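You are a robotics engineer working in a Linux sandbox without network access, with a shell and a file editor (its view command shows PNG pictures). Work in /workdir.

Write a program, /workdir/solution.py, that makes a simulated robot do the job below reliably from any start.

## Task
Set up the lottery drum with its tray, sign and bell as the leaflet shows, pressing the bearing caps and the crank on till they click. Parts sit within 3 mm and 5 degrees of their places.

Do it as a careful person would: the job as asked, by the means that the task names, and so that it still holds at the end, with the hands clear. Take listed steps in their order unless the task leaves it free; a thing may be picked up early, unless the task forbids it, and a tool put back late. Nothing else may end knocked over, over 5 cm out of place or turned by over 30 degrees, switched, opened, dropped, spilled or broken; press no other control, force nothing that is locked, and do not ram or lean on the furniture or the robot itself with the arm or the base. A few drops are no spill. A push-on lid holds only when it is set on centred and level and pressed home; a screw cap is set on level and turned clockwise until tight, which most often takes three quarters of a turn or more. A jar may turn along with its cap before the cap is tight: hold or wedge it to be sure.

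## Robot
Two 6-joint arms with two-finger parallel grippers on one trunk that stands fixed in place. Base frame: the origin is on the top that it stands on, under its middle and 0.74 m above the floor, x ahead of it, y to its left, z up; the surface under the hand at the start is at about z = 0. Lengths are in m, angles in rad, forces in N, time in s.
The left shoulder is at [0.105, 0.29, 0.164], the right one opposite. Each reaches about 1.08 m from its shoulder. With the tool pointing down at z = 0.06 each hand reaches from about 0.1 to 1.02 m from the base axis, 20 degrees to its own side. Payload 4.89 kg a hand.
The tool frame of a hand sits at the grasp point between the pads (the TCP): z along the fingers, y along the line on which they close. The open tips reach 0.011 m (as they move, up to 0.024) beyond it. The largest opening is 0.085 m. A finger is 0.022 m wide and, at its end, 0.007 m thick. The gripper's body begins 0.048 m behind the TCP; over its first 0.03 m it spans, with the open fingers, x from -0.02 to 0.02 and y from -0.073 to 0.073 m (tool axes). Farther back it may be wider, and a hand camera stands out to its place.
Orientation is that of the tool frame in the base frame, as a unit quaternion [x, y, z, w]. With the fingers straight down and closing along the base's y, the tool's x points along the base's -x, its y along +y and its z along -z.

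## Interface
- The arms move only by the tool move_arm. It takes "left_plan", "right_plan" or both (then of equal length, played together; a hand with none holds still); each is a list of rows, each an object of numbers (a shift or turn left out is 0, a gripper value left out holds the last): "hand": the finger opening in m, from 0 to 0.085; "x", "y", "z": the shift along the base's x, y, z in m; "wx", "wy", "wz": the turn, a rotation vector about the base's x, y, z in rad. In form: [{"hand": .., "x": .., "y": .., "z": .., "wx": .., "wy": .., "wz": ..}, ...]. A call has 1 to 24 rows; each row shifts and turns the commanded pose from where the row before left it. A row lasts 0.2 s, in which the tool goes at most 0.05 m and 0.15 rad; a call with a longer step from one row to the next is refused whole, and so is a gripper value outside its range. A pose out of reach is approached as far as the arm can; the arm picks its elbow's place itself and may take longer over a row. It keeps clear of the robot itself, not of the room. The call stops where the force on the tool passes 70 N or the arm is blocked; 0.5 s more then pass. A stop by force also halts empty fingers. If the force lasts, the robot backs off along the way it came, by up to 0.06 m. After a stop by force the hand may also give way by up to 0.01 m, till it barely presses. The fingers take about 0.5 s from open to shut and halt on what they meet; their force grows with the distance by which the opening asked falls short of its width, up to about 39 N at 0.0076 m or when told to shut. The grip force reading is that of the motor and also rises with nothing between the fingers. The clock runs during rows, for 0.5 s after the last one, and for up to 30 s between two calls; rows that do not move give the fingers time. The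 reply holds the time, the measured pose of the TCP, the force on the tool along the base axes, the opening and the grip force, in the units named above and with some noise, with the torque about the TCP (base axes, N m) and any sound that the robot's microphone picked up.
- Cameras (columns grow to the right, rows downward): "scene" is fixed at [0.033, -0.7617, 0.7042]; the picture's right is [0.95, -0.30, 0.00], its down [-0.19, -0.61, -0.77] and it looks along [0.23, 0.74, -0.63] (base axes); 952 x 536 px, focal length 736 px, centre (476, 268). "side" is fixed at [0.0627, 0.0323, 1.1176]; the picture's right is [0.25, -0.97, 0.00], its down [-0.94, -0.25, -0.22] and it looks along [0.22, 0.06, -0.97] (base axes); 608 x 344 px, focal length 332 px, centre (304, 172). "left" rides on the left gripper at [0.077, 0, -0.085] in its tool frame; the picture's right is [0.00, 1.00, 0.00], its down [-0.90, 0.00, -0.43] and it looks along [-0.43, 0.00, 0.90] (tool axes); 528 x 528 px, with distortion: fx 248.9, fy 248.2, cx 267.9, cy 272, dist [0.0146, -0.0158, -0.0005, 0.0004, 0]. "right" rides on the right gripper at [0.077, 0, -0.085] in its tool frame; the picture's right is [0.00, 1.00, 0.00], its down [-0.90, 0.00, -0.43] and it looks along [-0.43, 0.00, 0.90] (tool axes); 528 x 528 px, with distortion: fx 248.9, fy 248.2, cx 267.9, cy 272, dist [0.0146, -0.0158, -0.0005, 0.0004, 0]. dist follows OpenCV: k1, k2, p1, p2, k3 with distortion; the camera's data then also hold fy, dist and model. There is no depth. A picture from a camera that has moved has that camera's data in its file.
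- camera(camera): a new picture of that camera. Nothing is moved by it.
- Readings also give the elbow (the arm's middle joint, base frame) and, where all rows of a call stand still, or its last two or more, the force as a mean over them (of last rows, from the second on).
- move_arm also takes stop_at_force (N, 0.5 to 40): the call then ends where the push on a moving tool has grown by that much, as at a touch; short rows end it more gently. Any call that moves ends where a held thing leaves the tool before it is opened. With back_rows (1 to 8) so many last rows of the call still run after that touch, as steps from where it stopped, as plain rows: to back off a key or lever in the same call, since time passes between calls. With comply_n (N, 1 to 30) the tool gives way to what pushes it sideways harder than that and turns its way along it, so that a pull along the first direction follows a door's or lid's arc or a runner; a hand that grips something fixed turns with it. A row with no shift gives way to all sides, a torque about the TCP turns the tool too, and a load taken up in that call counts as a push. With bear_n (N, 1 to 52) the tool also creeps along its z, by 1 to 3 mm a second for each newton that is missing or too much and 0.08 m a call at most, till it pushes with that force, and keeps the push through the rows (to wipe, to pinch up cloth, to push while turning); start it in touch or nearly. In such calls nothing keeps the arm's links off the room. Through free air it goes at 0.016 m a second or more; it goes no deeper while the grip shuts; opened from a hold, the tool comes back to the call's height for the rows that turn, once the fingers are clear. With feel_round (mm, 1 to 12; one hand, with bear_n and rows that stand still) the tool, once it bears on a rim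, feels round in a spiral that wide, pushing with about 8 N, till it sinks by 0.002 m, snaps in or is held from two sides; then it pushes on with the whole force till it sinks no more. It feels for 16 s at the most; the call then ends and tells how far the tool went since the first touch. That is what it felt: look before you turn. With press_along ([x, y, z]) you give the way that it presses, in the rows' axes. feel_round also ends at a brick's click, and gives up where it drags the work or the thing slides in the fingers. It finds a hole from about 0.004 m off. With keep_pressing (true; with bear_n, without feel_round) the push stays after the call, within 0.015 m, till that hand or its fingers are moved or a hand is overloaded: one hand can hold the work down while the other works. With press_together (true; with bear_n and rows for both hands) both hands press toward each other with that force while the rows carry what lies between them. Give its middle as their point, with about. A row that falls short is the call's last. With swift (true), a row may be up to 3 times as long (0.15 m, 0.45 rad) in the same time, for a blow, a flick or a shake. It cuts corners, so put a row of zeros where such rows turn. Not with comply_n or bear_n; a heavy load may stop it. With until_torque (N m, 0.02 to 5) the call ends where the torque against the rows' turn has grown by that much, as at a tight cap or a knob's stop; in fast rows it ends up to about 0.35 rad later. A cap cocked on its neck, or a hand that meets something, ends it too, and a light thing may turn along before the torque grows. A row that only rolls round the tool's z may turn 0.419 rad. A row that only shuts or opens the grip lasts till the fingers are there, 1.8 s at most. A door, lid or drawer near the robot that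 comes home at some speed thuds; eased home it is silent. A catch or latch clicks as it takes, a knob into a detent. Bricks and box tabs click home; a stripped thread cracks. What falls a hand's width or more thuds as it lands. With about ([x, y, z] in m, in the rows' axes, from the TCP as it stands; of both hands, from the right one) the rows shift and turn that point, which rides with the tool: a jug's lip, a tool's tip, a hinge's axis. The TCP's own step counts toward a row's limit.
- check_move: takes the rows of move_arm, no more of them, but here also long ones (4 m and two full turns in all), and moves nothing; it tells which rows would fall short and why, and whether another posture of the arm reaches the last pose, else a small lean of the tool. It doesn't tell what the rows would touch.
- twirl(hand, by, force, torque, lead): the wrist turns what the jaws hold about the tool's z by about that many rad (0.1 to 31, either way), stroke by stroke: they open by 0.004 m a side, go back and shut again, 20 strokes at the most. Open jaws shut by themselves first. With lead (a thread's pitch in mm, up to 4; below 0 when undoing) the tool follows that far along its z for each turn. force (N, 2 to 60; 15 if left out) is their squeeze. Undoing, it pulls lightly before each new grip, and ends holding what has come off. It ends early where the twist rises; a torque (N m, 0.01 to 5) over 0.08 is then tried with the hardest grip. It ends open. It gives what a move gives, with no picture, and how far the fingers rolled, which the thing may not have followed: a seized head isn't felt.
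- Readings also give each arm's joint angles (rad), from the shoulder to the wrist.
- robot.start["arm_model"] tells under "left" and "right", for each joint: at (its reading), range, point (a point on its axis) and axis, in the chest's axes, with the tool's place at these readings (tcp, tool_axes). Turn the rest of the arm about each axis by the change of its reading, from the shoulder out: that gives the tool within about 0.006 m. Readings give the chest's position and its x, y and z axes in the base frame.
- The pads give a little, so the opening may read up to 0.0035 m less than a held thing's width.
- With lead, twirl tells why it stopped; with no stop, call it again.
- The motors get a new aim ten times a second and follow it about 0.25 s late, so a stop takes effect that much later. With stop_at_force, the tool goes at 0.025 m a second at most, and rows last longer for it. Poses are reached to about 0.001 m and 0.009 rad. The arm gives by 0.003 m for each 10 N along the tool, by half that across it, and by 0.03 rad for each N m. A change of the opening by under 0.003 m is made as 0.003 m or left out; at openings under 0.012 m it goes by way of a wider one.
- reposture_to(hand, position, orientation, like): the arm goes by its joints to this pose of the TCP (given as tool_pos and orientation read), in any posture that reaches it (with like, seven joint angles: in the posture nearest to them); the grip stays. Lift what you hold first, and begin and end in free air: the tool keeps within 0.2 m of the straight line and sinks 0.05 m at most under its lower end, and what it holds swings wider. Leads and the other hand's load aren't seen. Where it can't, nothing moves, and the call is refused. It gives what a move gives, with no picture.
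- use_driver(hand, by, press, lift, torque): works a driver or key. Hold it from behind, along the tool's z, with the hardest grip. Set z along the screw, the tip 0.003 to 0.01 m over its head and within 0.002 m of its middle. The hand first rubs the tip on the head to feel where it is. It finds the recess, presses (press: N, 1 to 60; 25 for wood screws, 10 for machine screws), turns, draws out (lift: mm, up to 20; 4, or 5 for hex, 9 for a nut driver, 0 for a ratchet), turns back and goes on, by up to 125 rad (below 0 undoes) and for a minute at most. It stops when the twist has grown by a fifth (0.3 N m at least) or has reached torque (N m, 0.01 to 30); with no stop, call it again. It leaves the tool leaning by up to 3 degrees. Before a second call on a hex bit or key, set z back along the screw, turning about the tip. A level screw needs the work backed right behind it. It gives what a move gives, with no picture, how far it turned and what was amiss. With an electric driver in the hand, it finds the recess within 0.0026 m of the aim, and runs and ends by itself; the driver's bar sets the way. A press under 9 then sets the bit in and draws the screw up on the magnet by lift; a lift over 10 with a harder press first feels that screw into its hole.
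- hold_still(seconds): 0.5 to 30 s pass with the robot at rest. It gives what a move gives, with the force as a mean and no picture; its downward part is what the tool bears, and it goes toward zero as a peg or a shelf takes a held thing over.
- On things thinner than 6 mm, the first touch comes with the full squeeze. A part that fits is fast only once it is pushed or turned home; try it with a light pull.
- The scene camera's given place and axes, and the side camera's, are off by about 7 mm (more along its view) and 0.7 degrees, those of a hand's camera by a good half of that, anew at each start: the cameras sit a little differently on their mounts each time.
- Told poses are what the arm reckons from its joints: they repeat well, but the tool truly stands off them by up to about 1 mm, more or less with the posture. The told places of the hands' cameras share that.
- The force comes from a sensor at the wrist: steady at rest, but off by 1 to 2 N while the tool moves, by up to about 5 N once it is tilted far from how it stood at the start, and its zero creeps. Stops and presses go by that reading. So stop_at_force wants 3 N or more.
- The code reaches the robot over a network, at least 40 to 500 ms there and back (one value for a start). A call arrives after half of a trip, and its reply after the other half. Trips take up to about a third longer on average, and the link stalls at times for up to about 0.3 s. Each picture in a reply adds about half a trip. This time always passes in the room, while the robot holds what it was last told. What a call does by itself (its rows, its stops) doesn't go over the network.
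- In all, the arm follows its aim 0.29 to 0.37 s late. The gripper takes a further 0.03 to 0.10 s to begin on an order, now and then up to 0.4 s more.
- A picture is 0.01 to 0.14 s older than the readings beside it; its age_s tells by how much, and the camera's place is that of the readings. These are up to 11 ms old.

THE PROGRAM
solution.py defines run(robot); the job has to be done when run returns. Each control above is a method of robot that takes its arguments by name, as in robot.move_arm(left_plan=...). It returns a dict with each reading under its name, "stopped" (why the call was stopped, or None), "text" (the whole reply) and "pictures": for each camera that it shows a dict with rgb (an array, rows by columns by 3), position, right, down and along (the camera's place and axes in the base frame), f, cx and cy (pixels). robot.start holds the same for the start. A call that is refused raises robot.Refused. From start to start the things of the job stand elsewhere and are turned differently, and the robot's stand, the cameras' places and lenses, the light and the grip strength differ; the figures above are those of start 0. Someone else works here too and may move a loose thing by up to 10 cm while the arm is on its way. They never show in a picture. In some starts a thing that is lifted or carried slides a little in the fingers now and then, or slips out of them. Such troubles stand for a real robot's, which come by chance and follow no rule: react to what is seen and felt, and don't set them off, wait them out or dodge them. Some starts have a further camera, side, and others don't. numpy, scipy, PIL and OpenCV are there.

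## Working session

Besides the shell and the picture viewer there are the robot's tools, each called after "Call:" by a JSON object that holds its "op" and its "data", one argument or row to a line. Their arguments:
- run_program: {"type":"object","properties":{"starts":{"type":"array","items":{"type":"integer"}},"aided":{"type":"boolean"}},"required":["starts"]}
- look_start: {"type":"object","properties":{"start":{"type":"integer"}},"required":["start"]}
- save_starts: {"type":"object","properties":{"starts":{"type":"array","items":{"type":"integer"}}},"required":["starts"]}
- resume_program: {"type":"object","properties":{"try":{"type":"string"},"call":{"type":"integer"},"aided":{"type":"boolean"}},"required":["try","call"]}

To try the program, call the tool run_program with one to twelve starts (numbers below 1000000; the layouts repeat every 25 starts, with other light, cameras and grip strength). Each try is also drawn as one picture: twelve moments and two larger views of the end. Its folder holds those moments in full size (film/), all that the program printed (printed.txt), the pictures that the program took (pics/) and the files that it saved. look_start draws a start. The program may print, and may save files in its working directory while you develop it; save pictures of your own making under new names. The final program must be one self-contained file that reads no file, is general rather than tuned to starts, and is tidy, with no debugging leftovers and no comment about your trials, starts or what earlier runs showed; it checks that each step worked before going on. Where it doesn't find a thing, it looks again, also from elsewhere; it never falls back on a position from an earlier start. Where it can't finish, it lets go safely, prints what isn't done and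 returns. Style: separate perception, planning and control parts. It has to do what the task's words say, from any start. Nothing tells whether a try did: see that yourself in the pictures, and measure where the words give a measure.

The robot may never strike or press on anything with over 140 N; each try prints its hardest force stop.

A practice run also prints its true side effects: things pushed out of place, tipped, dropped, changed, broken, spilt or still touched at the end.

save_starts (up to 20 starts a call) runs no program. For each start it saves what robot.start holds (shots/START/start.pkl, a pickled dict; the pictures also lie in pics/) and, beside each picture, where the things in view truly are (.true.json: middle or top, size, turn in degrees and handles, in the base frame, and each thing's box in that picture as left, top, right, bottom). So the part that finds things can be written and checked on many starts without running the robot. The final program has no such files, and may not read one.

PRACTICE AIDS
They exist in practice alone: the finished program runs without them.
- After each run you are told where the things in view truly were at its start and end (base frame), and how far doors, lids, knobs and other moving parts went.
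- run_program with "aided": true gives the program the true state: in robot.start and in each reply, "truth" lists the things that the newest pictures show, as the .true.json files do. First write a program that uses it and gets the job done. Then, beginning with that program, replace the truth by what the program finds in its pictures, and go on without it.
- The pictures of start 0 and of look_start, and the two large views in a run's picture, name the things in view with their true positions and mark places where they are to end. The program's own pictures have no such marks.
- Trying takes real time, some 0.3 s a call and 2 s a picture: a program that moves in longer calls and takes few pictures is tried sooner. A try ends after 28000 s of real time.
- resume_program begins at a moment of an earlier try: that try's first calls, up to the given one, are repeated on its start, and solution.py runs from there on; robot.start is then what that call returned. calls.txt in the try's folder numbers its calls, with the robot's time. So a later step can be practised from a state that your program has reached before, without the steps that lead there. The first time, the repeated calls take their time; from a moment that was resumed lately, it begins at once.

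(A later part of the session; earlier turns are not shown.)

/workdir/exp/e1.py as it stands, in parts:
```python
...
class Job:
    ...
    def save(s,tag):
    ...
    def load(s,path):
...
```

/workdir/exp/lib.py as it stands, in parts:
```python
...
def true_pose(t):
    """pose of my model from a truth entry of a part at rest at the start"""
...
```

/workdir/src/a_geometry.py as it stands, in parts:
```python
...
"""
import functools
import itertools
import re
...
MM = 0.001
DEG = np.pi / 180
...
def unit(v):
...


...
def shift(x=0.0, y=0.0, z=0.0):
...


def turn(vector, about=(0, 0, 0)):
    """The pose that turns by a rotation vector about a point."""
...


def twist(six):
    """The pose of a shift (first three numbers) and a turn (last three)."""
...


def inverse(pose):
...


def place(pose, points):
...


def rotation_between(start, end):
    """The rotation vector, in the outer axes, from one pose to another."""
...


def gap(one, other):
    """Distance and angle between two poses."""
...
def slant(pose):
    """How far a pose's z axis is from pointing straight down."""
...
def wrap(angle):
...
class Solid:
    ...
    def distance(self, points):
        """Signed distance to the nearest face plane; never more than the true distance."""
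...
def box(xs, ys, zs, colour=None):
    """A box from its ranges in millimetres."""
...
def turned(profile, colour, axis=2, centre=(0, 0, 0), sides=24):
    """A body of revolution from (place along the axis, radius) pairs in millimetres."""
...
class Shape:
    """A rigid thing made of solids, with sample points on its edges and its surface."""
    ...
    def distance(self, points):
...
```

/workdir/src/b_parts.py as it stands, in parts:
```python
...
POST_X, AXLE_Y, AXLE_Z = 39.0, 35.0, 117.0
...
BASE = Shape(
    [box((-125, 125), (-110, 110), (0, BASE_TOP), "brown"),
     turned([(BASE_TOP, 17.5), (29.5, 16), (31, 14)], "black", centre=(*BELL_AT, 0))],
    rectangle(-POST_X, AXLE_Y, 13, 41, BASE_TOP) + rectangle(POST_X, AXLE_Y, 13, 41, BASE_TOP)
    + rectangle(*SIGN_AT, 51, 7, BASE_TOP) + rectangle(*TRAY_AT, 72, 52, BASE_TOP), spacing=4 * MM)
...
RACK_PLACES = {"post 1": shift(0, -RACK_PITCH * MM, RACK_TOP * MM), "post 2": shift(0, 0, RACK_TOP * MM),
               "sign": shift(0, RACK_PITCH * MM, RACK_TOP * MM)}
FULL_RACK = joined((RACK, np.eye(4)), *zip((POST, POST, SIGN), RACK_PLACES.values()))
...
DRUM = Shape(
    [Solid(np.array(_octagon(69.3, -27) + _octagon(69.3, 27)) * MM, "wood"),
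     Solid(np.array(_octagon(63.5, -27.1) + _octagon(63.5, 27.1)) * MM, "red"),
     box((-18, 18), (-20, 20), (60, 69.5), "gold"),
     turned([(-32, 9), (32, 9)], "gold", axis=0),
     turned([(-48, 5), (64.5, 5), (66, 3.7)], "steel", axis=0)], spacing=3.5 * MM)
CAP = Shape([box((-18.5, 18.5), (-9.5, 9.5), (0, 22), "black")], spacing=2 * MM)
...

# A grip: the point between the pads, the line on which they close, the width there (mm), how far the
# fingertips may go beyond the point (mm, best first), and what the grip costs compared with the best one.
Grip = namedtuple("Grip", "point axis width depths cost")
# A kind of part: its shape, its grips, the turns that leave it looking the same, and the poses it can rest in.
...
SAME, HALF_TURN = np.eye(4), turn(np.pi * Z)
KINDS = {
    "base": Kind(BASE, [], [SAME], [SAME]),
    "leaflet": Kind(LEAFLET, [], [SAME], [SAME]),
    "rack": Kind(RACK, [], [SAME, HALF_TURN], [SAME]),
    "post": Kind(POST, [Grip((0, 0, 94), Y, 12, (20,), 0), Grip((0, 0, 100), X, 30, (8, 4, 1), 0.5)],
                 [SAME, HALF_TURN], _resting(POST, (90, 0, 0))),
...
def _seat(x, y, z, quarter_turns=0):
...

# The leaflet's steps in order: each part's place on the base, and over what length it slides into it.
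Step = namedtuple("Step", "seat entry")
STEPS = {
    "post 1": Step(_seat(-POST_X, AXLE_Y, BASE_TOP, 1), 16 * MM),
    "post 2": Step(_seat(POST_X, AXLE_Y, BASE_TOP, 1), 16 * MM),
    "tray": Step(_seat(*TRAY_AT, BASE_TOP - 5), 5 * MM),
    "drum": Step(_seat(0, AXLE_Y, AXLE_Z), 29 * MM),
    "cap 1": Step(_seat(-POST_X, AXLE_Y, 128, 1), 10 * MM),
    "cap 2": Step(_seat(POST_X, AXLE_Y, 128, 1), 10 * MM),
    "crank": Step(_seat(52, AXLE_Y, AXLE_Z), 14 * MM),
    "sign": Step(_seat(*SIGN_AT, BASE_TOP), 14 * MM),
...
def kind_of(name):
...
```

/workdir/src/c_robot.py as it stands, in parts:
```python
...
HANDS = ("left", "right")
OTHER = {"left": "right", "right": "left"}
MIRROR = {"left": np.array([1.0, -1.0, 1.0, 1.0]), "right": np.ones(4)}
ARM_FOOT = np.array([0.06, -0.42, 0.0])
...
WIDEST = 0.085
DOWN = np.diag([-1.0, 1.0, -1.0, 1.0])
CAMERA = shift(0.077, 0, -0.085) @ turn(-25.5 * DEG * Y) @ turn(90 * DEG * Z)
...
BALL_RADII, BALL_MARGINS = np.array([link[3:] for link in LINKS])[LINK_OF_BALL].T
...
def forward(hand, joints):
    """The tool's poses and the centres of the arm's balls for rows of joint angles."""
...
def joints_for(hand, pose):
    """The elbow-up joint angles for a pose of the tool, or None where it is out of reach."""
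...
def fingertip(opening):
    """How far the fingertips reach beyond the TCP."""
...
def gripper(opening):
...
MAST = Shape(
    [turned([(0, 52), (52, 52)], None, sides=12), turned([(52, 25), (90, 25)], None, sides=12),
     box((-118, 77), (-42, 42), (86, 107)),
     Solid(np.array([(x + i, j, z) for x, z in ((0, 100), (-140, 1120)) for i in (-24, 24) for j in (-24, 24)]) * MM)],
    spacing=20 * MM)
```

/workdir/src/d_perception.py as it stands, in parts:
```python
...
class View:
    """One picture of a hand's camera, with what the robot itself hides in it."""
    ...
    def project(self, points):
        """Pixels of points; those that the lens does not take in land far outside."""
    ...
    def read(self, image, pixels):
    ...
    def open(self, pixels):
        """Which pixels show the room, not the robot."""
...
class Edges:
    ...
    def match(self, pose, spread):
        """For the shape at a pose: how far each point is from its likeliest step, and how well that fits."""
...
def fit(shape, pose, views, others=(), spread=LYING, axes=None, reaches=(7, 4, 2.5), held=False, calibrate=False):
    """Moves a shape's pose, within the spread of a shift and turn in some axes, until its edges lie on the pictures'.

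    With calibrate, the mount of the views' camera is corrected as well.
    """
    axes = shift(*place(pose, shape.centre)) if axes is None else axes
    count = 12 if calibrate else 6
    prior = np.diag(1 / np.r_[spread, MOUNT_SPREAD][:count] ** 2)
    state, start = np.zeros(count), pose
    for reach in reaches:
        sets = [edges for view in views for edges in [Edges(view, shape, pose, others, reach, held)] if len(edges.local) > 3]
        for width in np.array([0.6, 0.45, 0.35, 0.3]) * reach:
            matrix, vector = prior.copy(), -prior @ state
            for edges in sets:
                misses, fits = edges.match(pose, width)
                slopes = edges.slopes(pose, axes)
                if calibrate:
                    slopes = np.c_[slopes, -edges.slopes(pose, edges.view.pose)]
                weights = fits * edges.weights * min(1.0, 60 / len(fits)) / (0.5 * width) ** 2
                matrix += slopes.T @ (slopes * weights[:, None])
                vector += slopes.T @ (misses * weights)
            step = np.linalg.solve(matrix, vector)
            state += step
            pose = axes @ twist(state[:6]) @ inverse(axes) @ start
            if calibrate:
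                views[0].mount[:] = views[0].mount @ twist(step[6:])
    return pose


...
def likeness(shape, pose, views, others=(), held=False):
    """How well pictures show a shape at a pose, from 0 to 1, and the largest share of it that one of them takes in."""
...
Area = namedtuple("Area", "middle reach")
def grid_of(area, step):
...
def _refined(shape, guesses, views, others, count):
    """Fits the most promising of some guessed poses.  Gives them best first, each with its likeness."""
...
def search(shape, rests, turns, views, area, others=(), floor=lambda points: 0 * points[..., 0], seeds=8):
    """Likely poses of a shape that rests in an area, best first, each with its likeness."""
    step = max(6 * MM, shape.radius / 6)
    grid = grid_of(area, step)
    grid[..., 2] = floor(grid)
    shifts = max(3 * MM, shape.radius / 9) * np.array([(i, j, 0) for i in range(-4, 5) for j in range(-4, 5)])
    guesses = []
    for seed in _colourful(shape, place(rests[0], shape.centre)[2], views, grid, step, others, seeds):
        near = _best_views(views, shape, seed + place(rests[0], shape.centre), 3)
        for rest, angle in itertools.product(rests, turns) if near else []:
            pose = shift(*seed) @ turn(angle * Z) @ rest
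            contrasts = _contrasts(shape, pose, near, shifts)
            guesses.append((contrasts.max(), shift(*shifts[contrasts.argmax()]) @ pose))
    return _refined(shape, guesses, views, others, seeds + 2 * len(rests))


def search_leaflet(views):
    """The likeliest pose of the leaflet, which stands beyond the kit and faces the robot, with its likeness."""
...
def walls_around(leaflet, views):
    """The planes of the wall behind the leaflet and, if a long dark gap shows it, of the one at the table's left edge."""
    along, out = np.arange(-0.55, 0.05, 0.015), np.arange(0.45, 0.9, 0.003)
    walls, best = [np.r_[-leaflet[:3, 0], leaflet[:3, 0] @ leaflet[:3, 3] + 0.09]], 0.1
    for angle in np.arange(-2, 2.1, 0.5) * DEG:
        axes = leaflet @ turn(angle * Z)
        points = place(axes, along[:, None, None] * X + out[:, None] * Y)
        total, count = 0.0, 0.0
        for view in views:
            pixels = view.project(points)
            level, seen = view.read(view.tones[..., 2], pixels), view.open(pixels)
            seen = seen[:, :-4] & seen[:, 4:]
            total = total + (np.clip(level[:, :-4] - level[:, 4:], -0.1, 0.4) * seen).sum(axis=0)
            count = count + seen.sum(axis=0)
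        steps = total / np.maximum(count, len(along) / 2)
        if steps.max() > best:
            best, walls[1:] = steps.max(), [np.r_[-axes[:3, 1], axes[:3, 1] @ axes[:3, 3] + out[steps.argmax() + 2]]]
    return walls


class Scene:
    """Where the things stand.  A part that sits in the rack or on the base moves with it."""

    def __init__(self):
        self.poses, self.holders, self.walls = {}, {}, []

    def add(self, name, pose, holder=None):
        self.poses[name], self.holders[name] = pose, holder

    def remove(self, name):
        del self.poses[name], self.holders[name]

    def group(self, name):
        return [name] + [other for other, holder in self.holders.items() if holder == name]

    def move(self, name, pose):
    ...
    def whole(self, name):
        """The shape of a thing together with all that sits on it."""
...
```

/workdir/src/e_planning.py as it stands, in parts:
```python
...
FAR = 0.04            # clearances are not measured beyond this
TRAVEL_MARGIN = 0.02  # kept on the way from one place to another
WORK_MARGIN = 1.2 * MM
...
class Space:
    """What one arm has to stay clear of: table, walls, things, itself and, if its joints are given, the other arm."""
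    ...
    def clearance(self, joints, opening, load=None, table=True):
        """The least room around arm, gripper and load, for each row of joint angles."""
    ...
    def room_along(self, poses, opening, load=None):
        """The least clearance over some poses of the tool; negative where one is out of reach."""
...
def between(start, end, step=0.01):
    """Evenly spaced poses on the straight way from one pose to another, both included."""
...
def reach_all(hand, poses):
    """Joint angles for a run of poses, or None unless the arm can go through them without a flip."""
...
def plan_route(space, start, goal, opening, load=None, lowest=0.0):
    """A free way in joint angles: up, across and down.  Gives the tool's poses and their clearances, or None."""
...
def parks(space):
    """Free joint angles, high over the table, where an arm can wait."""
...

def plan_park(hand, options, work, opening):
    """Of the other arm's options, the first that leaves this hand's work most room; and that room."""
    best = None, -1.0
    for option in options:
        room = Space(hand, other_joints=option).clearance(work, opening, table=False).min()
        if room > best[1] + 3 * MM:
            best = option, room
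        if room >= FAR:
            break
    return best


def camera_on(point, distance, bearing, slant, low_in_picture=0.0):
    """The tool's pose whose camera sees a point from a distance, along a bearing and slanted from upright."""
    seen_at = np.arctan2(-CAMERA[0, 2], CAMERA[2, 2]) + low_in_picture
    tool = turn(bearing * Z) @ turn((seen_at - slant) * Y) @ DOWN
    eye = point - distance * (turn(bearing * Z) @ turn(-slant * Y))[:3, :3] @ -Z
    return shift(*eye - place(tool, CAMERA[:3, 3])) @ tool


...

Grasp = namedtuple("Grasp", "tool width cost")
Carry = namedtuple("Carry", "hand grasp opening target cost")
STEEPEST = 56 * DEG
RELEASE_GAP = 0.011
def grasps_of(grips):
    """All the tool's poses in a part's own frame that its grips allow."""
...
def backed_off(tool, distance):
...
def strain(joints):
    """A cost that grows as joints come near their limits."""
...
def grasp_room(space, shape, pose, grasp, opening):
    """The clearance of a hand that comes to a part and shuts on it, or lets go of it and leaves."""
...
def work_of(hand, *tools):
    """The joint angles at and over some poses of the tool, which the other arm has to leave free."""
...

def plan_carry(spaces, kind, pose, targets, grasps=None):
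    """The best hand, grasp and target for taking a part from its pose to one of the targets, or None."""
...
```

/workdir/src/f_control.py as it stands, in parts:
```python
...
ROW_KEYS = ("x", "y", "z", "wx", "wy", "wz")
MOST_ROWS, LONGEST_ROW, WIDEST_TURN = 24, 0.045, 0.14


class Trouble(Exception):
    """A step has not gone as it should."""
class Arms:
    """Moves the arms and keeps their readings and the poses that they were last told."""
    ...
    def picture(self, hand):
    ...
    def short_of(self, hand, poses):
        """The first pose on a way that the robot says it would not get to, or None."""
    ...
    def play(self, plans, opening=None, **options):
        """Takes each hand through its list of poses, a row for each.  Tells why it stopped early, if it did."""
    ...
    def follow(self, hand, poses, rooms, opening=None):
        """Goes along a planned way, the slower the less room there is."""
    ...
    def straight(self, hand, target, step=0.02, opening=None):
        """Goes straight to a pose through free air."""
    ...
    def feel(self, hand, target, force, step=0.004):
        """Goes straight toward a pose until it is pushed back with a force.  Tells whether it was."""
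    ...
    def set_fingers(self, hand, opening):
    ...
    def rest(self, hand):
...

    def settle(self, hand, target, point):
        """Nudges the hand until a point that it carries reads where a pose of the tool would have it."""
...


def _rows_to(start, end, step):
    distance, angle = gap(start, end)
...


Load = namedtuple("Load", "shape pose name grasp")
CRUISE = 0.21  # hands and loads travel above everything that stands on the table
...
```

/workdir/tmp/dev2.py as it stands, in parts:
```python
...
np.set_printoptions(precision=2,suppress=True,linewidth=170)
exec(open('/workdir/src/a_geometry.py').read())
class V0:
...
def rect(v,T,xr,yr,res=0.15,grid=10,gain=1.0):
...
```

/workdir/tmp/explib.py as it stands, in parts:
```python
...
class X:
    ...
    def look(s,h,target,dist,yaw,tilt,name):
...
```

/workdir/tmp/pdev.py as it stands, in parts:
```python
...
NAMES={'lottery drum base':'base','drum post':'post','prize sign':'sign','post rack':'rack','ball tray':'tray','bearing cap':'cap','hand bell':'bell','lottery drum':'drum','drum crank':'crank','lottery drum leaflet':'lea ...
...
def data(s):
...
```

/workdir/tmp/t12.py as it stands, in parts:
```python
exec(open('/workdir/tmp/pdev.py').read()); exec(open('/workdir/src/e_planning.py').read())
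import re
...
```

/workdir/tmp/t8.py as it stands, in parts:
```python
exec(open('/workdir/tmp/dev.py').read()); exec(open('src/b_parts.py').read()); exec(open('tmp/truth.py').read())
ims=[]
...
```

```bash
cd /workdir && cat > tmp/t22.py <<'EOF'
exec(open('/workdir/tmp/pdev.py').read())
ims=[]
for s in range(25,37):
    V,T,M=data(s); P=[t[2] for t in T if t[0]=='drum'][0]; others=[(t[1],t[2]) for t in T if t[0]!='drum']
    out=[]
    for v in V:
        if likeness(DRUM,P,[v],others)[1]<0.5: continue
        r=[]
        for F in(SAME,HALF_TURN):
            Q=fit(DRUM,P@F,[v],others,reaches=(4,2.5)); r.append(likeness(DRUM,Q,[v],others)[0])
        out.append('%s %.2f/%.2f'%(v.tag,*r))
        if v.tag=='drum': ims.append(v.rgb[::-1,::-1][::2,::2])
    print(s,' | '.join(out))
save('tmp/a.png',ims,6)
EOF
python tmp/t22.py
```

```text
25 start 0.77/0.70 | risen 0.64/0.59 | ahead 0.86/0.78 | over 0.88/0.81 | cal 0.87/0.81 | cal 0.78/0.75 | cal 0.82/0.76 | over 0.70/0.63 | cal 0.77/0.71 | cal 0.79/0.72 | cal 0.74/0.65 | crank 0.97/0.96 | drum 0.85/0.72
26 start 0.74/0.71 | risen 0.65/0.62 | ahead 0.79/0.71 | over 0.69/0.62 | cal 0.64/0.60 | cal 0.71/0.66 | cal 0.72/0.68 | cal 0.85/0.79 | cal 0.86/0.78 | cal 0.83/0.77 | drum 0.76/0.65
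27 start 0.77/0.72 | risen 0.74/0.69 | ahead 0.75/0.66 | over 0.68/0.62 | cal 0.74/0.70 | over 0.71/0.72 | cal 0.80/0.76 | cal 0.83/0.77 | cal 0.83/0.76 | drum 0.69/0.54
28 start 0.78/0.74 | risen 0.76/0.72 | ahead 0.78/0.68 | over 0.83/0.75 | cal 0.76/0.69 | cal 0.77/0.71 | cal 0.81/0.76 | cal 0.86/0.80 | cal 0.83/0.76 | cal 0.80/0.75 | drum 0.79/0.68
29 start 0.82/0.77 | risen 0.76/0.71 | ahead 0.84/0.74 | over 0.79/0.71 | cal 0.85/0.79 | cal 0.79/0.71 | cal 0.84/0.79 | cal 0.80/0.78 | cal 0.80/0.74 | drum 0.73/0.59
30 start 0.77/0.70 | risen 0.72/0.66 | ahead 0.66/0.68 | over 0.70/0.69 | cal 0.65/0.60 | cal 0.74/0.70 | over 0.72/0.65 | cal 0.74/0.68 | cal 0.73/0.68 | drum 0.89/0.74
31 start 0.72/0.67 | risen 0.71/0.66 | ahead 0.84/0.76 | over 0.80/0.70 | cal 0.65/0.57 | cal 0.73/0.69 | drum 0.85/0.73
32 ahead 0.75/0.66 | over 0.77/0.72 | cal 0.72/0.68 | cal 0.76/0.70 | cal 0.69/0.66 | over 0.63/0.57 | cal 0.78/0.73 | cal 0.83/0.79 | cal 0.86/0.79
33 start 0.79/0.75 | risen 0.78/0.72 | ahead 0.74/0.66 | over 0.84/0.77 | cal 0.77/0.68 | cal 0.81/0.75 | over 0.84/0.81 | cal 0.82/0.78 | cal 0.85/0.79 | cal 0.79/0.71 | drum 0.80/0.66 | bell 0.93/0.84
34 start 0.71/0.64 | risen 0.80/0.71 | ahead 0.86/0.77 | over 0.85/0.79 | cal 0.70/0.58 | cal 0.69/0.60
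35 ahead 0.77/0.69 | over 0.75/0.67 | cal 0.76/0.68 | cal 0.81/0.77
36 start 0.79/0.74 | risen 0.78/0.74 | ahead 0.78/0.68 | over 0.76/0.68 | cal 0.82/0.75 | cal 0.85/0.77 | cal 0.83/0.80 | cal 0.84/0.77 | cal 0.77/0.71 | drum 0.79/0.66
```

View /workdir/tmp/a.png

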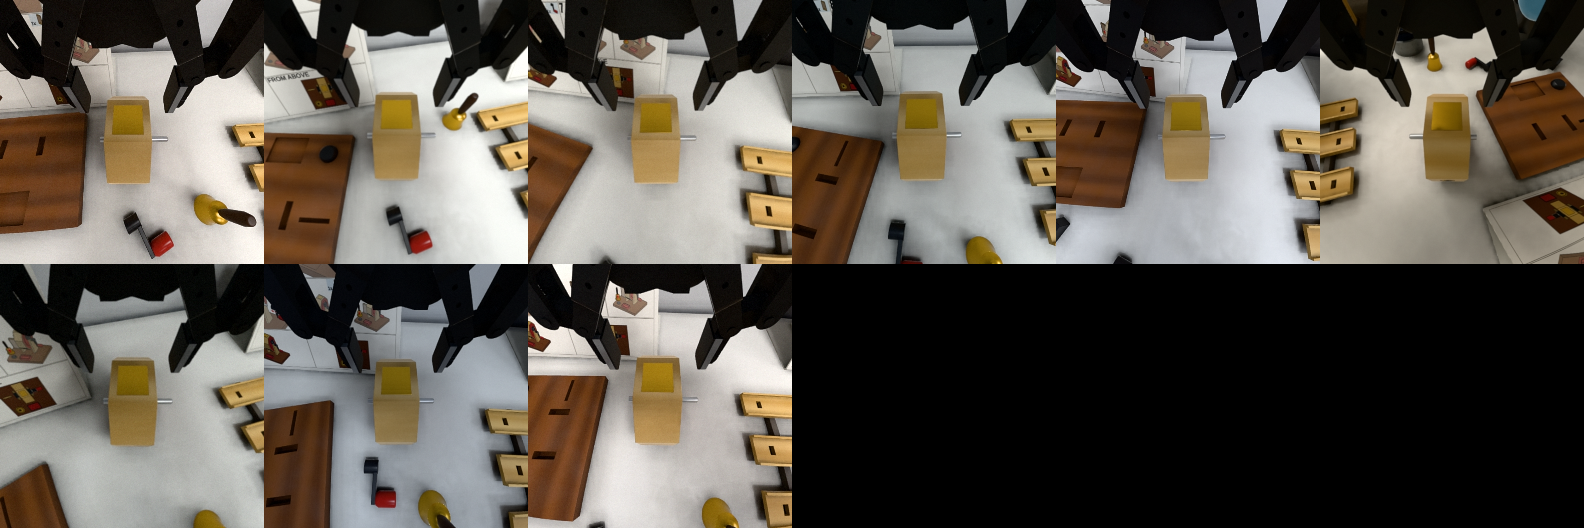

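```bash
cd /workdir && cat > tmp/t23.py <<'EOF'
exec(open('/workdir/tmp/pdev.py').read())
for s in range(12):
    T={}
    for f in glob.glob(f'/workdir/shots/{s}/pics/*.true.json'):
        for t in json.load(open(f))['things']: T[(t['name'],tuple(t['centre']))]=t
    L=[true_pose(t)[1] for t in T.values() if t['name']=='lottery drum leaflet'][0]
    print(s,[(t['name'],place(inverse(L),t['centre']).round(2).tolist(),t['size']) for t in T.values() if t['name'] not in NAMES][:6])
ims=[]
for s in (25,26,30,31,33,36):
    V,T,M=data(s); L=[t[2] for t in T if t[0]=='leaflet'][0]
    v=[v for v in V if v.tag=='over' and v.hand=='right'][0]
    ims.append(rect(v,L,(-650,120),(-850,-200),res=1.5,grid=100))
save('tmp/a.png',ims,3)
EOF
python tmp/t23.py
```

```text
0 []
1 []
2 []
3 []
4 []
5 []
6 []
7 [('stand shelf', [-0.21, -0.55, 0.02], [0.2, 0.048, 0.013]), ('stand shelf', [-0.3, -0.55, 0.02], [0.2, 0.048, 0.013])]
8 []
9 [('stand shelf', [-0.2, -0.53, 0.02], [0.2, 0.048, 0.013])]
10 [('stand shelf', [-0.18, -0.48, 0.02], [0.2, 0.048, 0.013]), ('stand shelf', [-0.27, -0.48, 0.02], [0.2, 0.048, 0.013]), ('shelf rest', [-0.27, -0.48, 0.01], [0.102, 0.23, 0.014]), ('stand shelf', [-0.35, -0.48, 0.02], [0.2, 0.048, 0.013])]
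11 []
```

View /workdir/tmp/a.png

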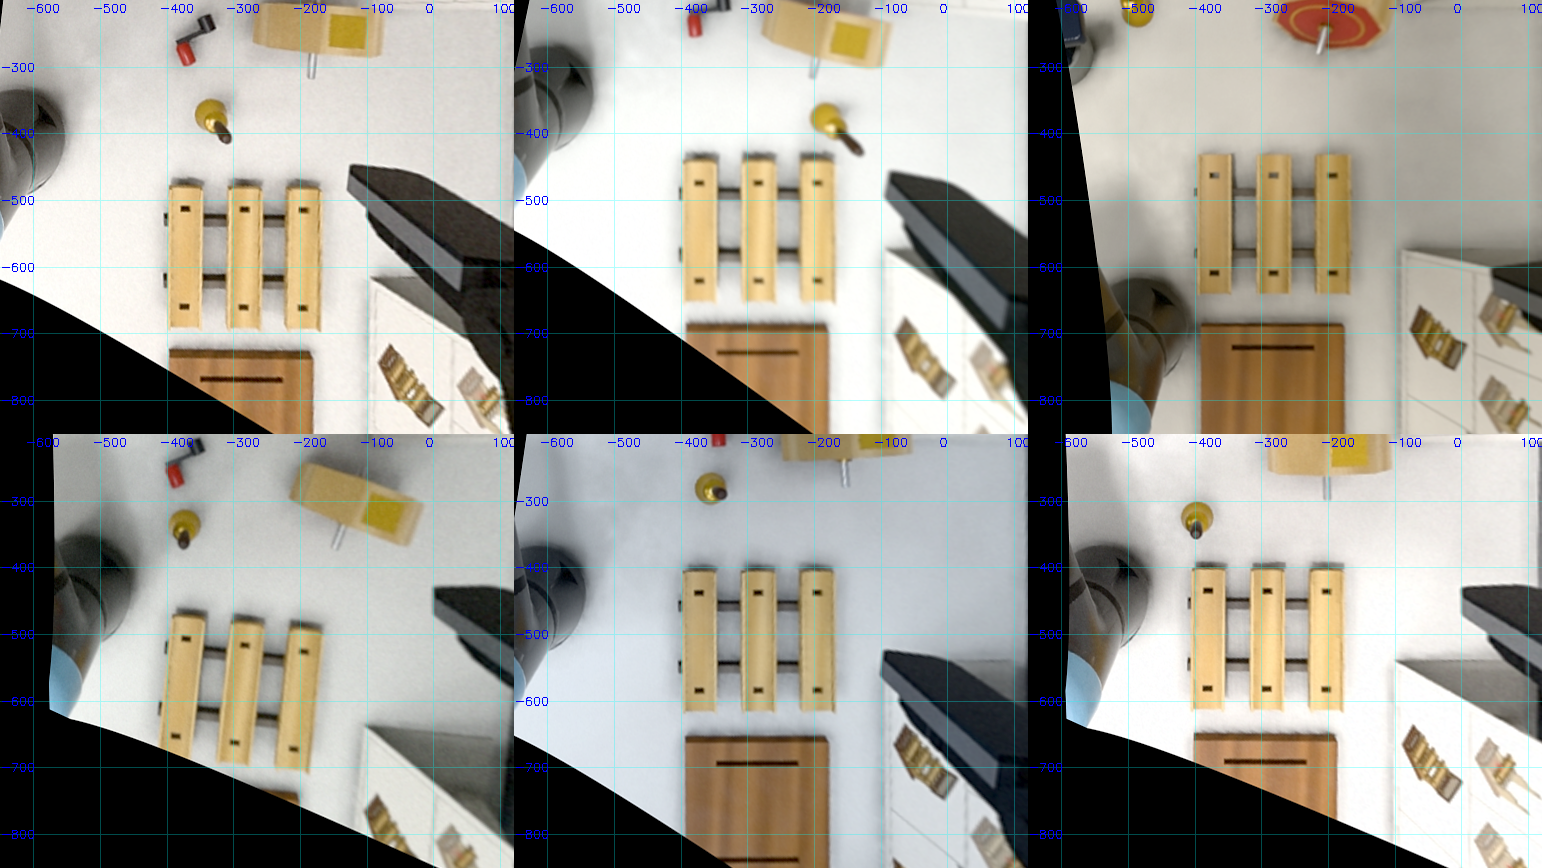

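```bash
cd /workdir && python - <<'EOF'
def sub(f,a,b):
    s=open(f).read(); assert s.count(a)==1,(f,a,s.count(a)); open(f,'w').write(s.replace(a,b))
b='src/b_parts.py'
sub(b,'''

# A grip: the point between''','''# The table to the right of the kit, seen from the leaflet: other work lies there, and the hands keep off it.
NEXT_PLACE = Shape([box((-450, -130), (-900, -385), (0, 32)), box((-110, 100), (-900, -500), (0, 270))], spacing=40 * MM)


# A grip: the point between''')
sub(b,'''# The leaflet's steps in order: each part's place on the base, and over what length it slides into it.
Step = namedtuple("Step", "seat entry")''','''# The leaflet's steps in order: each part's place on the base, over what length it slides in, and from which side.
Step = namedtuple("Step", "seat entry side", defaults=[Z])''')
sub(b,'''Step(_seat(52, AXLE_Y, AXLE_Z), 14 * MM),''','''Step(_seat(52, AXLE_Y, AXLE_Z), 14 * MM, X),''')

p='src/d_perception.py'
sub(p,'''    """The planes of the wall behind the leaflet and, if a long dark gap shows it, of the one at the table's left edge."""''',
'''    """The planes of the wall behind the leaflet and of the one at the table's left edge, where a dark gap shows it."""''')
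sub(p,'''    walls, best = [np.r_[-leaflet[:3, 0], leaflet[:3, 0] @ leaflet[:3, 3] + 0.09]], 0.1
''','''    best, left = 0.1, leaflet @ shift(y=0.52)
''')
sub(p,'''            best, walls[1:] = steps.max(), [np.r_[-axes[:3, 1], axes[:3, 1] @ axes[:3, 3] + out[steps.argmax() + 2]]]
    return walls
''','''            best, left = steps.max(), axes @ shift(y=out[steps.argmax() + 2])
    return [-inverse(leaflet @ shift(x=0.09))[0], -inverse(left)[1]]
''')
sub(p,'''    return _refined(shape, guesses, views, others, seeds + 2 * len(rests))
''','''    found = _refined(shape, guesses, views, others, seeds + 2 * len(rests))
    return [(score, pose) for score, pose in found if room_among(place(pose, shape.probes), others).min() > -6 * MM]
''')
sub(p,'''class Scene:
    """Where the things stand.  A part that sits in the rack or on the base moves with it."""

    def __init__(self):
        self.poses, self.holders, self.walls = {}, {}, []
''','''def search_roll(shape, pose, views, others, span):
    """Turns a shape about its own x axis, by at most a span, to where the pictures show it best."""
    spread = np.array([0.7 * MM, 0.5 * MM, 0.3 * MM, 8 * DEG, 0.2 * DEG, 0.3 * DEG])
    found = []
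    for angle in np.linspace(-span, span, 1 + 2 * int(span / (9 * DEG))):
        rolled = fit(shape, pose @ turn(angle * X), views, others, spread, axes=pose)
        found.append((likeness(shape, rolled, views, others)[0], rolled))
    return max(found, key=lambda item: item[0])


def fit_in_hand(shape, tool, pose, view):
    """The pose of a held shape in the tool's frame, given that it can only slide and turn between the pads."""
    spread = np.array([3 * MM, 0.1 * MM, 5 * MM, 0.1 * DEG, 5 * DEG, 0.1 * DEG])
    fitted = fit(shape, tool @ pose, [view], spread=spread, axes=tool, held=True)
    return likeness(shape, fitted, [view], held=True)[0], inverse(tool) @ fitted


class Scene:
    """Where the things stand.  A part that sits on another moves with it."""

    def __init__(self):
        self.poses, self.holders, self.walls = {}, {}, []
        self.doubtful = set()
''')
sub(p,'''        return [name] + [other for other, holder in self.holders.items() if holder == name]
''','''        return [name] + [part for other, holder in self.holders.items() if holder == name for part in self.group(other)]
''')
open(p,'a').write('''
    def roll_of(self, name):
        """How far the drum or the crank is turned about the axle from where the leaflet shows it."""
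        relative = inverse(self.seat(name)) @ self.poses[name]
        return np.arctan2(relative[2, 1], relative[1, 1])
''')
open('src/a_geometry.py','a').write('''

def room_among(points, bodies):
    """How far each point is from the nearest of some things, given as shapes and poses; at most a metre."""
    return np.min([np.ones(len(points))] + [shape.distance(place(inverse(pose), points)) for shape, pose in bodies], axis=0)
''')

e='src/e_planning.py'
s=open(e).read()
i=s.index('def camera_on('); j=s.index('Grasp = namedtuple')
s=s[:i]+'''def rank_poses(space, poses, costs, now, opening, load=None):
    """The free ones of some poses of the tool, each with its cost, which counts the way there and the lack of room."""
    options = [(joints, pose, cost) for pose, cost in zip(poses, costs)
               for joints in [joints_for(space.hand, pose)] if joints is not None]
    rooms = space.clearance([option[0] for option in options], opening, load) if options else []
    return [(cost + 0.15 * np.abs(joints - now).max() + 2 * (1 - room / FAR) + 0.3 * strain(joints), pose)
            for (joints, pose, cost), room in zip(options, rooms) if room > 0.6 * TRAVEL_MARGIN]


def looks_at(point, height, bodies, earlier=()):
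    """Poses of the tool at a height whose camera takes in a point, and their costs.

    Upright ones cost least; those cost more that have something in the way or repeat an earlier eye's direction.
    """
    poses, costs = [], []
    tilts = np.array([(0, 0, 0), (0, 20, 0), (0, -20, 0), (25, 0, 0), (-25, 0, 0), (0, 40, 0), (0, -40, 0)]) * DEG
    for bearing, tilt, aside in itertools.product(np.arange(12) * 30 * DEG, tilts, (0.0, 0.07)):
        pose = shift(*point) @ turn(bearing * Z) @ turn(tilt) @ DOWN @ shift(x=-aside)
        pose = backed_off(pose, (pose[2, 3] - height) / pose[2, 2])
        eye = place(pose, CAMERA[:3, 3])
        alike = max([unit(eye - point) @ unit(other - point) for other in earlier], default=0.0)
        poses.append(pose)
        costs.append(0.8 * np.linalg.norm(tilt) + 12 * max(alike - 0.86, 0))
    sights = np.linspace(point, [place(pose, CAMERA[:3, 3]) for pose in poses], 16)[2:]
    blocked = room_among(sights.reshape(-1, 3), bodies).reshape(14, -1).min(axis=0)
    return poses, np.array(costs) + 2 * np.clip(1 - blocked / 0.015, 0, 1.5)


'''+s[j:]
i=s.index('def plan_carry(')
s=s[:i]+'''def room_between(hand, work, opening, options, other_opening=WIDEST):
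    """How much room the best of the other arm's postures leaves this hand's work."""
    return plan_park(hand, options, work, opening, other_opening)[1]


def release_opening(grasp):
    return min(grasp.width + RELEASE_GAP, WIDEST)


def _effort(hand, tool):
    """What it costs a hand to work at a pose; infinite where that is too steep or out of reach."""
    joints = joints_for(hand, tool) if slant(tool) < STEEPEST else None
    return np.inf if joints is None else slant(tool) + 0.3 * strain(joints)


def plan_carry(spaces, kind, pose, targets, leads_on=lambda hand, target, tool: True):
    """The best hand, grasp and target for taking a part from its pose to one of the targets, or None."""
    options = []
    for grasp, hand in itertools.product(grasps_of(kind.grips), spaces):
        pick = pose @ grasp.tool
        cost = grasp.cost + _effort(hand, pick) + 0.6 * abs(pick[1, 3] - ARM_FOOT[1] * MIRROR[hand][1])
        for target in targets if np.isfinite(cost) else []:
            total = cost + _effort(hand, target @ grasp.tool) + 0.05 * gap(pose, target)[1]
            options += [Carry(hand, grasp, min(grasp.width + spare, WIDEST), target, total + extra)
                        for spare, extra in ((0.02, 0), (RELEASE_GAP, 0.3)) if np.isfinite(total)]
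    waiting = {hand: parks(space) for hand, space in spaces.items()}
    known, best = {}, None

    def room_at(where, option, opening):
        key = (option.hand, id(where), id(option.grasp), opening)
        if key not in known:
            known[key] = grasp_room(spaces[option.hand], kind.shape, where, option.grasp, opening)
        return known[key]

    for option in sorted(options, key=lambda option: option.cost):
        if best is not None and option.cost > best.cost - 0.15:
            break
        hand, tools = option.hand, (pose @ option.grasp.tool, option.target @ option.grasp.tool)
        room = room_at(pose, option, option.opening)
        if room > WORK_MARGIN:
            room = min(room, room_at(option.target, option, release_opening(option.grasp)))
        cost = option.cost + 1.2 * max(1 - room / (6 * MM), 0)
        if room > WORK_MARGIN and (best is None or cost < best.cost):
            room = min(room_between(hand, work_of(hand, tool), option.opening, waiting[OTHER[hand]]) for tool in tools)
            cost += 1.0 - room / FAR
            if room > 5 * MM and (best is None or cost < best.cost) and leads_on(hand, option.target, tools[1]):
                best = option._replace(cost=cost)
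    return best


def plan_put(space, load, targets, leads_on=lambda hand, target, tool: True):
    """The best of some targets for a part that is already in the hand, or None."""
    grasp, options = load.grasp._replace(tool=inverse(load.pose)), []
    for target in targets:
        cost = _effort(space.hand, target @ grasp.tool)
        room = grasp_room(space, load.shape, target, grasp, release_opening(grasp)) if np.isfinite(cost) else -1.0
        if room > -MM:
            options.append((cost + 1.2 * max(1 - room / (6 * MM), 0) + 0.3 * gap(target, load.target)[1], target))
    return next((target for _, target in sorted(options, key=lambda option: option[0])
                 if leads_on(space.hand, target, target @ grasp.tool)), None)


def free_stops(kind, points, bodies):
    """For each of the few roomiest of some points on the table: the poses in which a part can be set down there."""
    room = room_among(points + 0.01 * Z, bodies)
    worth = np.minimum(room, 0.11) - 0.15 * np.linalg.norm(points - 0.36 * X, axis=1)
    worth[room < kind.shape.radius + 0.02] = -np.inf
    for _ in range(4):
        if np.isfinite(worth.max()):
            spot = points[worth.argmax()]
            worth[np.linalg.norm(points - spot, axis=1) < 0.12] = -np.inf
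            yield [shift(*spot) @ turn(angle * Z) @ rest for angle in np.arange(8) * 45 * DEG for rest in kind.rests]


def plan_relay(spaces, kind, pose, targets, stops, leads_on):
    """A carry to a stop on the table from which the part can be taken on to one of the targets, or None."""
    known = {}

    def goes_on(hand, stop, tool):
        if id(stop) not in known:
            known[id(stop)] = stop, plan_carry(spaces, kind, stop, targets, leads_on)
        return known[id(stop)][1] is not None

    return next(filter(None, (plan_carry(spaces, kind, pose, here, goes_on) for here in stops)), None)


def cap_presses(seat, outward):
    """Poses of the shut hand with its fingertips on a cap, on the side away from the drum, and their costs."""
    tip = seat @ turn(-90 * DEG * Z) @ shift(5 * MM * outward, 0, CAP.high[2] + MM)
    options = [(tip @ turn(roll * X) @ turn(2 * DEG * outward * Y) @ DOWN @ shift(z=-fingertip(0)) @ flip, 4 * abs(roll))
               for roll in np.array([0, 10, -10, 20, -20]) * DEG for flip in (SAME, HALF_TURN)]
    return zip(*options)


BACKING_GAP = 0.012


def backings(space, base):
    """Free poses of the shut hand with the edge of its fingertips just behind the axle's short end, best first."""
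    end, options = base @ shift(DRUM.low[0] - MM, AXLE_Y * MM, AXLE_Z * MM), []
    for tilt, roll, flip in itertools.product((30, 42), (0, 20, -20, 40, -40, 55, -55), (SAME, HALF_TURN)):
        pose = end @ turn(roll * DEG * X) @ turn(-tilt * DEG * Y) @ DOWN @ shift(0.0112, 0, -fingertip(0)) @ flip
        aside = shift(*-BACKING_GAP * base[:3, 0]) @ pose
        if space.room_along([pose], 0) > 0 and space.room_along(between(aside, shift(z=0.12) @ aside, 0.03), 0) > 6 * MM:
            options.append((slant(pose) + 0.3 * strain(joints_for(space.hand, pose)), pose))
    return [pose for _, pose in sorted(options, key=lambda option: option[0])]


def plan_backing(space, options, base, tool, opening):
    """The other hand's pose behind the axle that leaves this hand room to slide the crank on, or None."""
    start = shift(*(STEPS["crank"].entry + 0.008) * base[:3, 0]) @ tool
    if space.room_along(between(start, shift(z=0.12) @ start, 0.03), opening) < 4 * MM:
        return None
    postures = [joints_for(OTHER[space.hand], pose) for pose in options]
    best, room = plan_park(space.hand, postures, work_of(space.hand, tool, start), opening, 0)
    return next((pose for pose, joints in zip(options, postures) if joints is best and room > 0.012), None)


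Stroke = namedtuple("Stroke", "hand poses angle")
DRUM_GRIP = Grip((0, 0, 0), X, 54, (-45,), 0)


def plan_stroke(spaces, axle, angle):
    """A hand's poses for turning the mounted drum by an angle, or by as much of it as can be done; or None."""
    opening = DRUM_GRIP.width * MM + RELEASE_GAP
    uprights = [grasp.tool for grasp in grasps_of([DRUM_GRIP]) if slant(grasp.tool) < DEG]
    for part in (angle, angle / 2, angle / 3):
        for middle, upright, hand in itertools.product(np.array([0, 12, -12, 24, -24]) * DEG, uprights, spaces):
            poses = [axle @ turn((middle + part * share) * X) @ upright for share in np.linspace(-0.5, 0.5, 13)]
            ends = [backed_off(poses[0], 0.05), backed_off(poses[-1], 0.05)]
            way = [shift(z=0.06) @ ends[0], ends[0], *poses, ends[1], shift(z=0.06) @ ends[1]]
            if (max(map(slant, poses)) < STEEPEST and spaces[hand].room_along(way, opening) > 4 * MM
                    and room_between(hand, reach_all(hand, way), opening, parks(spaces[OTHER[hand]])) > 0.02):
                return Stroke(hand, poses, part)
    return None
'''
s=s.replace('def plan_park(hand, options, work, opening):','def plan_park(hand, options, work, opening, other_opening=WIDEST):')
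s=s.replace('room = Space(hand, other_joints=option).clearance(','room = Space(hand, other_joints=option, other_opening=other_opening).clearance(')
open(e,'w').write(s)

f='src/f_control.py'
s=open(f).read()
i=s.index('    def settle('); j=s.index('def _rows_to(')
s=s[:i]+'''    def settle(self, hand, target, point=(0, 0, 0)):
        """Nudges the hand until a point that it carries reads where a pose of the tool would have it."""
        for _ in range(3):
            pose = self.pose(hand)
            if np.linalg.norm(place(target, point) - place(pose, point)) < 0.3 * MM and gap(target, pose)[1] < 0.3 * DEG:
                return
            self.play({hand: [target @ inverse(pose) @ self.aim[hand]] * 2})

    def nudge(self, ways, rows=1):
        """Shifts hands from wherever the robot is holding them, also against a push."""
        self.play({hand: [shift(*way * (row + 1) / rows) @ self.aim[hand] for row in range(rows)] for hand, way in ways.items()})
        self.aim.update({hand: self.pose(hand) for hand in ways})

    def bear(self, hand, way, force, rows=5, **options):
        """Pushes along a way with a force."""
        self.play({hand: [self.aim[hand]] * rows}, bear_n=force, press_along=list(map(float, way)), **options)
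        self.aim[hand] = self.pose(hand)

    def unload(self, zeros):
        """Lets hands give way until their forces read about as they did in free air."""
        for _ in range(4):
            pushes = {hand: self.force(hand) - zero for hand, zero in zeros.items()}
            if max(map(np.linalg.norm, pushes.values())) < 3:
                return
            alongs = {hand: self.pose(hand)[:3, 2] for hand in zeros}
            self.nudge({hand: GIVE * (push + alongs[hand] * (push @ alongs[hand])) for hand, push in pushes.items()}, 2)


'''+s[j:]
s=s.replace('''MOST_ROWS, LONGEST_ROW, WIDEST_TURN = 24, 0.045, 0.14
''','''MOST_ROWS, LONGEST_ROW, WIDEST_TURN = 24, 0.045, 0.14
GIVE = 0.15 * MM  # for each newton across the tool; along it the arm gives twice as much
''')
i=s.index('Load = namedtuple(')
s=s[:i]+'''# A held part: its pose in the tool's frame, how the hand's camera saw it there, and where it is meant to go.
Load = namedtuple("Load", "shape pose name grasp seen target")
CRUISE = 0.21  # hands and loads travel above all parts


class Pilot:
    """Takes the hands and their loads from place to place on planned ways, and takes their pictures."""

    def __init__(self, arms, scene):
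        self.arms, self.scene = arms, scene
        self.loads = dict.fromkeys(HANDS)
        self.mounts = {hand: np.eye(4) for hand in HANDS}
        self.shunned = {hand: [] for hand in HANDS}

    def obstacles(self, *left_out):
        fixed = [(NEXT_PLACE, self.scene.poses["leaflet"])] if "leaflet" in self.scene.poses else []
        return self.scene.bodies(*left_out) + fixed + [(MAST, SAME)]

    def space(self, hand, *left_out, alone=False):
        other = OTHER[hand]
        arm = (None, WIDEST, None) if alone else (self.arms.joints(other), self.arms.opening(other), self.loads[other])
        return Space(hand, self.scene.walls, self.obstacles(*left_out), *arm, self.shunned[hand])

    def spaces(self, *left_out):
        return {hand: self.space(hand, *left_out, alone=True) for hand in HANDS}

    def view(self, hand, picture=None):
        bodies = [(MAST, SAME)] + [(gripper(self.arms.opening(h)), self.arms.pose(h)) for h in HANDS] + self.carried(hand)
        balls = np.vstack([forward(h, self.arms.joints(h))[1][0] for h in HANDS]), np.tile(BALL_RADII, 2)
        return View(picture or self.arms.picture(hand), self.mounts[hand], bodies, balls)

    def carried(self, *left_out):
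        return [(load.shape, self.arms.pose(hand) @ load.pose) for hand, load in self.loads.items() if load and hand not in left_out]

    def cruise(self, hand):
        """The height of the tool at which what hangs under it passes over everything."""
        load = self.loads[hand]
        if "leaflet" not in self.scene.poses:
            return 0.42
        return CRUISE + (place(load.pose, load.shape.corners)[:, 2].max() if load else 0.02)

    def go_over(self, hand, goal, opening=None):
        """Takes a hand to a pose or to joint angles; where these are low, only as far as the top of the way down."""
        joints = goal if np.ndim(goal) == 1 else joints_for(hand, goal)
        width = max(self.arms.opening(hand), opening or 0)
        for _ in range(4 if joints is not None else 0):
            route = plan_route(self.space(hand), self.arms.joints(hand), joints, width, self.loads[hand], self.cruise(hand))
            if route is None:
                break
            poses, rooms = route
            barred = self.arms.short_of(hand, poses)
            if barred is None:
                aside = np.linalg.norm(poses[:, :2, 3] - poses[-1, :2, 3], axis=1) > 0.1 * MM
                sinking = np.append(np.diff(poses[:, 2, 3]) < 0, True) & ~aside & (poses[:, 2, 3] < self.cruise(hand) + 5 * MM)
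                top = min(np.flatnonzero(~sinking).max(initial=-1) + 2, len(poses))
                return self.arms.follow(hand, poses[:top], rooms[:top], opening)
            self.shun(hand, barred)
        raise Trouble(f"there is no free way for the {hand} hand")

    def come_down(self, hand, goal):
        """Lowers a hand to a pose under it, ready to stop at a touch."""
        if gap(self.arms.aim[hand], goal)[0] < MM:
            return
        start = self.arms.aim[hand]
        if self.space(hand).room_along(between(start, goal), self.arms.opening(hand), self.loads[hand]) < -MM:
            raise Trouble(f"the way down is not free for the {hand} hand")
        if self.arms.feel(hand, goal, 8, 0.005):
            self.arms.straight(hand, start, 0.01)
            raise Trouble(f"the {hand} hand was stopped on its way down")

    def go(self, hand, goal, opening=None):
        self.go_over(hand, goal, opening)
        if np.ndim(goal) == 2:
            self.come_down(hand, goal)

    def shun(self, hand, pose):
        joints = joints_for(hand, pose)
        if joints is not None:
            self.shunned[hand].append(joints)

    def make_way(self, hand, *tools):
        """Parks the other arm where it leaves this hand room at and over some poses."""
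        other, arms = OTHER[hand], self.arms
        now, options = arms.joints(other), parks(self.space(other))
        options = list(options[np.argsort(np.abs(options - now).max(axis=1))])
        if arms.pose(other)[2, 3] > 0.4:
            options.insert(0, now)
        park, _ = plan_park(hand, options, np.vstack([*work_of(hand, *tools), arms.joints(hand)]), WIDEST)
        if park is not None and park is not now:
            self.go(other, park)

    def go_to_best(self, hands, poses, costs, opening=None):
        """Takes one of some hands to the best of some poses that it can get to.  Gives that hand and pose."""
        options = [(cost + 0.3 * (self.arms.pose(hand)[2, 3] > 0.4), hand, pose) for hand in hands
                   for cost, pose in rank_poses(self.space(hand, alone=True), poses, costs, self.arms.joints(hand),
                                                max(self.arms.opening(hand), opening or 0), self.loads[hand])]
        for _, hand, pose in sorted(options, key=lambda option: option[0])[:4]:
            try:
                self.make_way(hand, pose)
                self.go(hand, pose, opening)
                return hand, pose
            except Trouble:
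                continue
        raise Trouble("no hand can get there")
'''
open(f,'w').write(s)
EOF
cat > src/g_lookout.py <<'EOF'

# Likeness from which a thing counts as found without a closer look, as confirmed, and as worth a closer look.
SURE, CONFIRMED, LIKELY = 0.72, 0.5, 0.36
WIDE_LOOK, NEAR_LOOK = 0.36, 0.17
# Seen from the leaflet: the part of the table on which the kit lies, and the spots at which to look for it.
KIT_AREA = Area(shift(-0.29, 0.035), (0.33, 0.5))
SPOTS = ((-0.26, -0.22), (-0.26, 0.28), (-0.48, 0.14), (-0.12, 0.33), (-0.42, 0.42), (-0.48, -0.18), (-0.3, 0.03), (-0.1, -0.3))


class Lookout:
    """Finds the things with the hands' cameras and keeps the scene up to date."""

    def __init__(self, pilot):
        self.pilot, self.arms, self.scene = pilot, pilot.arms, pilot.scene

    def around(self, *left_out):
        return self.scene.bodies(*left_out) + self.pilot.carried()

    def kit_area(self):
        return KIT_AREA._replace(middle=self.scene.poses["leaflet"] @ KIT_AREA.middle)

    def spots(self):
        return [place(self.scene.poses["leaflet"], (x, y, 0.02)) for x, y in SPOTS]

    def look_at(self, point, height, left_out=(), earlier=(), hands=HANDS):
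        """A new view of a point from a height, from another side than some earlier views."""
        bodies = self.scene.bodies(*left_out) + [(MAST, SAME), (ARM_FEET, SAME)]
        hands = [hand for hand in hands if not self.pilot.loads[hand]]
        hand, _ = self.pilot.go_to_best(hands, *looks_at(point, height, bodies, [view.eye for view in earlier]), WIDEST)
        return self.pilot.view(hand)

    def survey(self):
        """Finds the leaflet, the walls and all things of the kit, and calibrates the cameras on the base."""
        arms, pilot, scene = self.arms, self.pilot, self.scene
        views = [pilot.view(hand, arms.robot.start["pictures"].get(hand)) for hand in HANDS]
        arms.nudge({hand: (0.45 - arms.aim[hand][2, 3]) * Z for hand in HANDS}, 8)
        views += [pilot.view(hand) for hand in HANDS]
        views += self._find_leaflet()
        scene.walls = walls_around(scene.poses["leaflet"], views)
        views += [self.look_at(spot, WIDE_LOOK) for spot in self.spots()[:2]]
        self.find("base", views, sure=CONFIRMED)
        for hand in sorted(HANDS, key=lambda hand: arms.pose(hand)[2, 3]):
            views += self._calibrate(hand)
        for name in ("rack", "drum", "tray", "bell", "crank", "cap 1", "cap 2"):
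            self.find(name, views)

    def _find_leaflet(self):
        views = []
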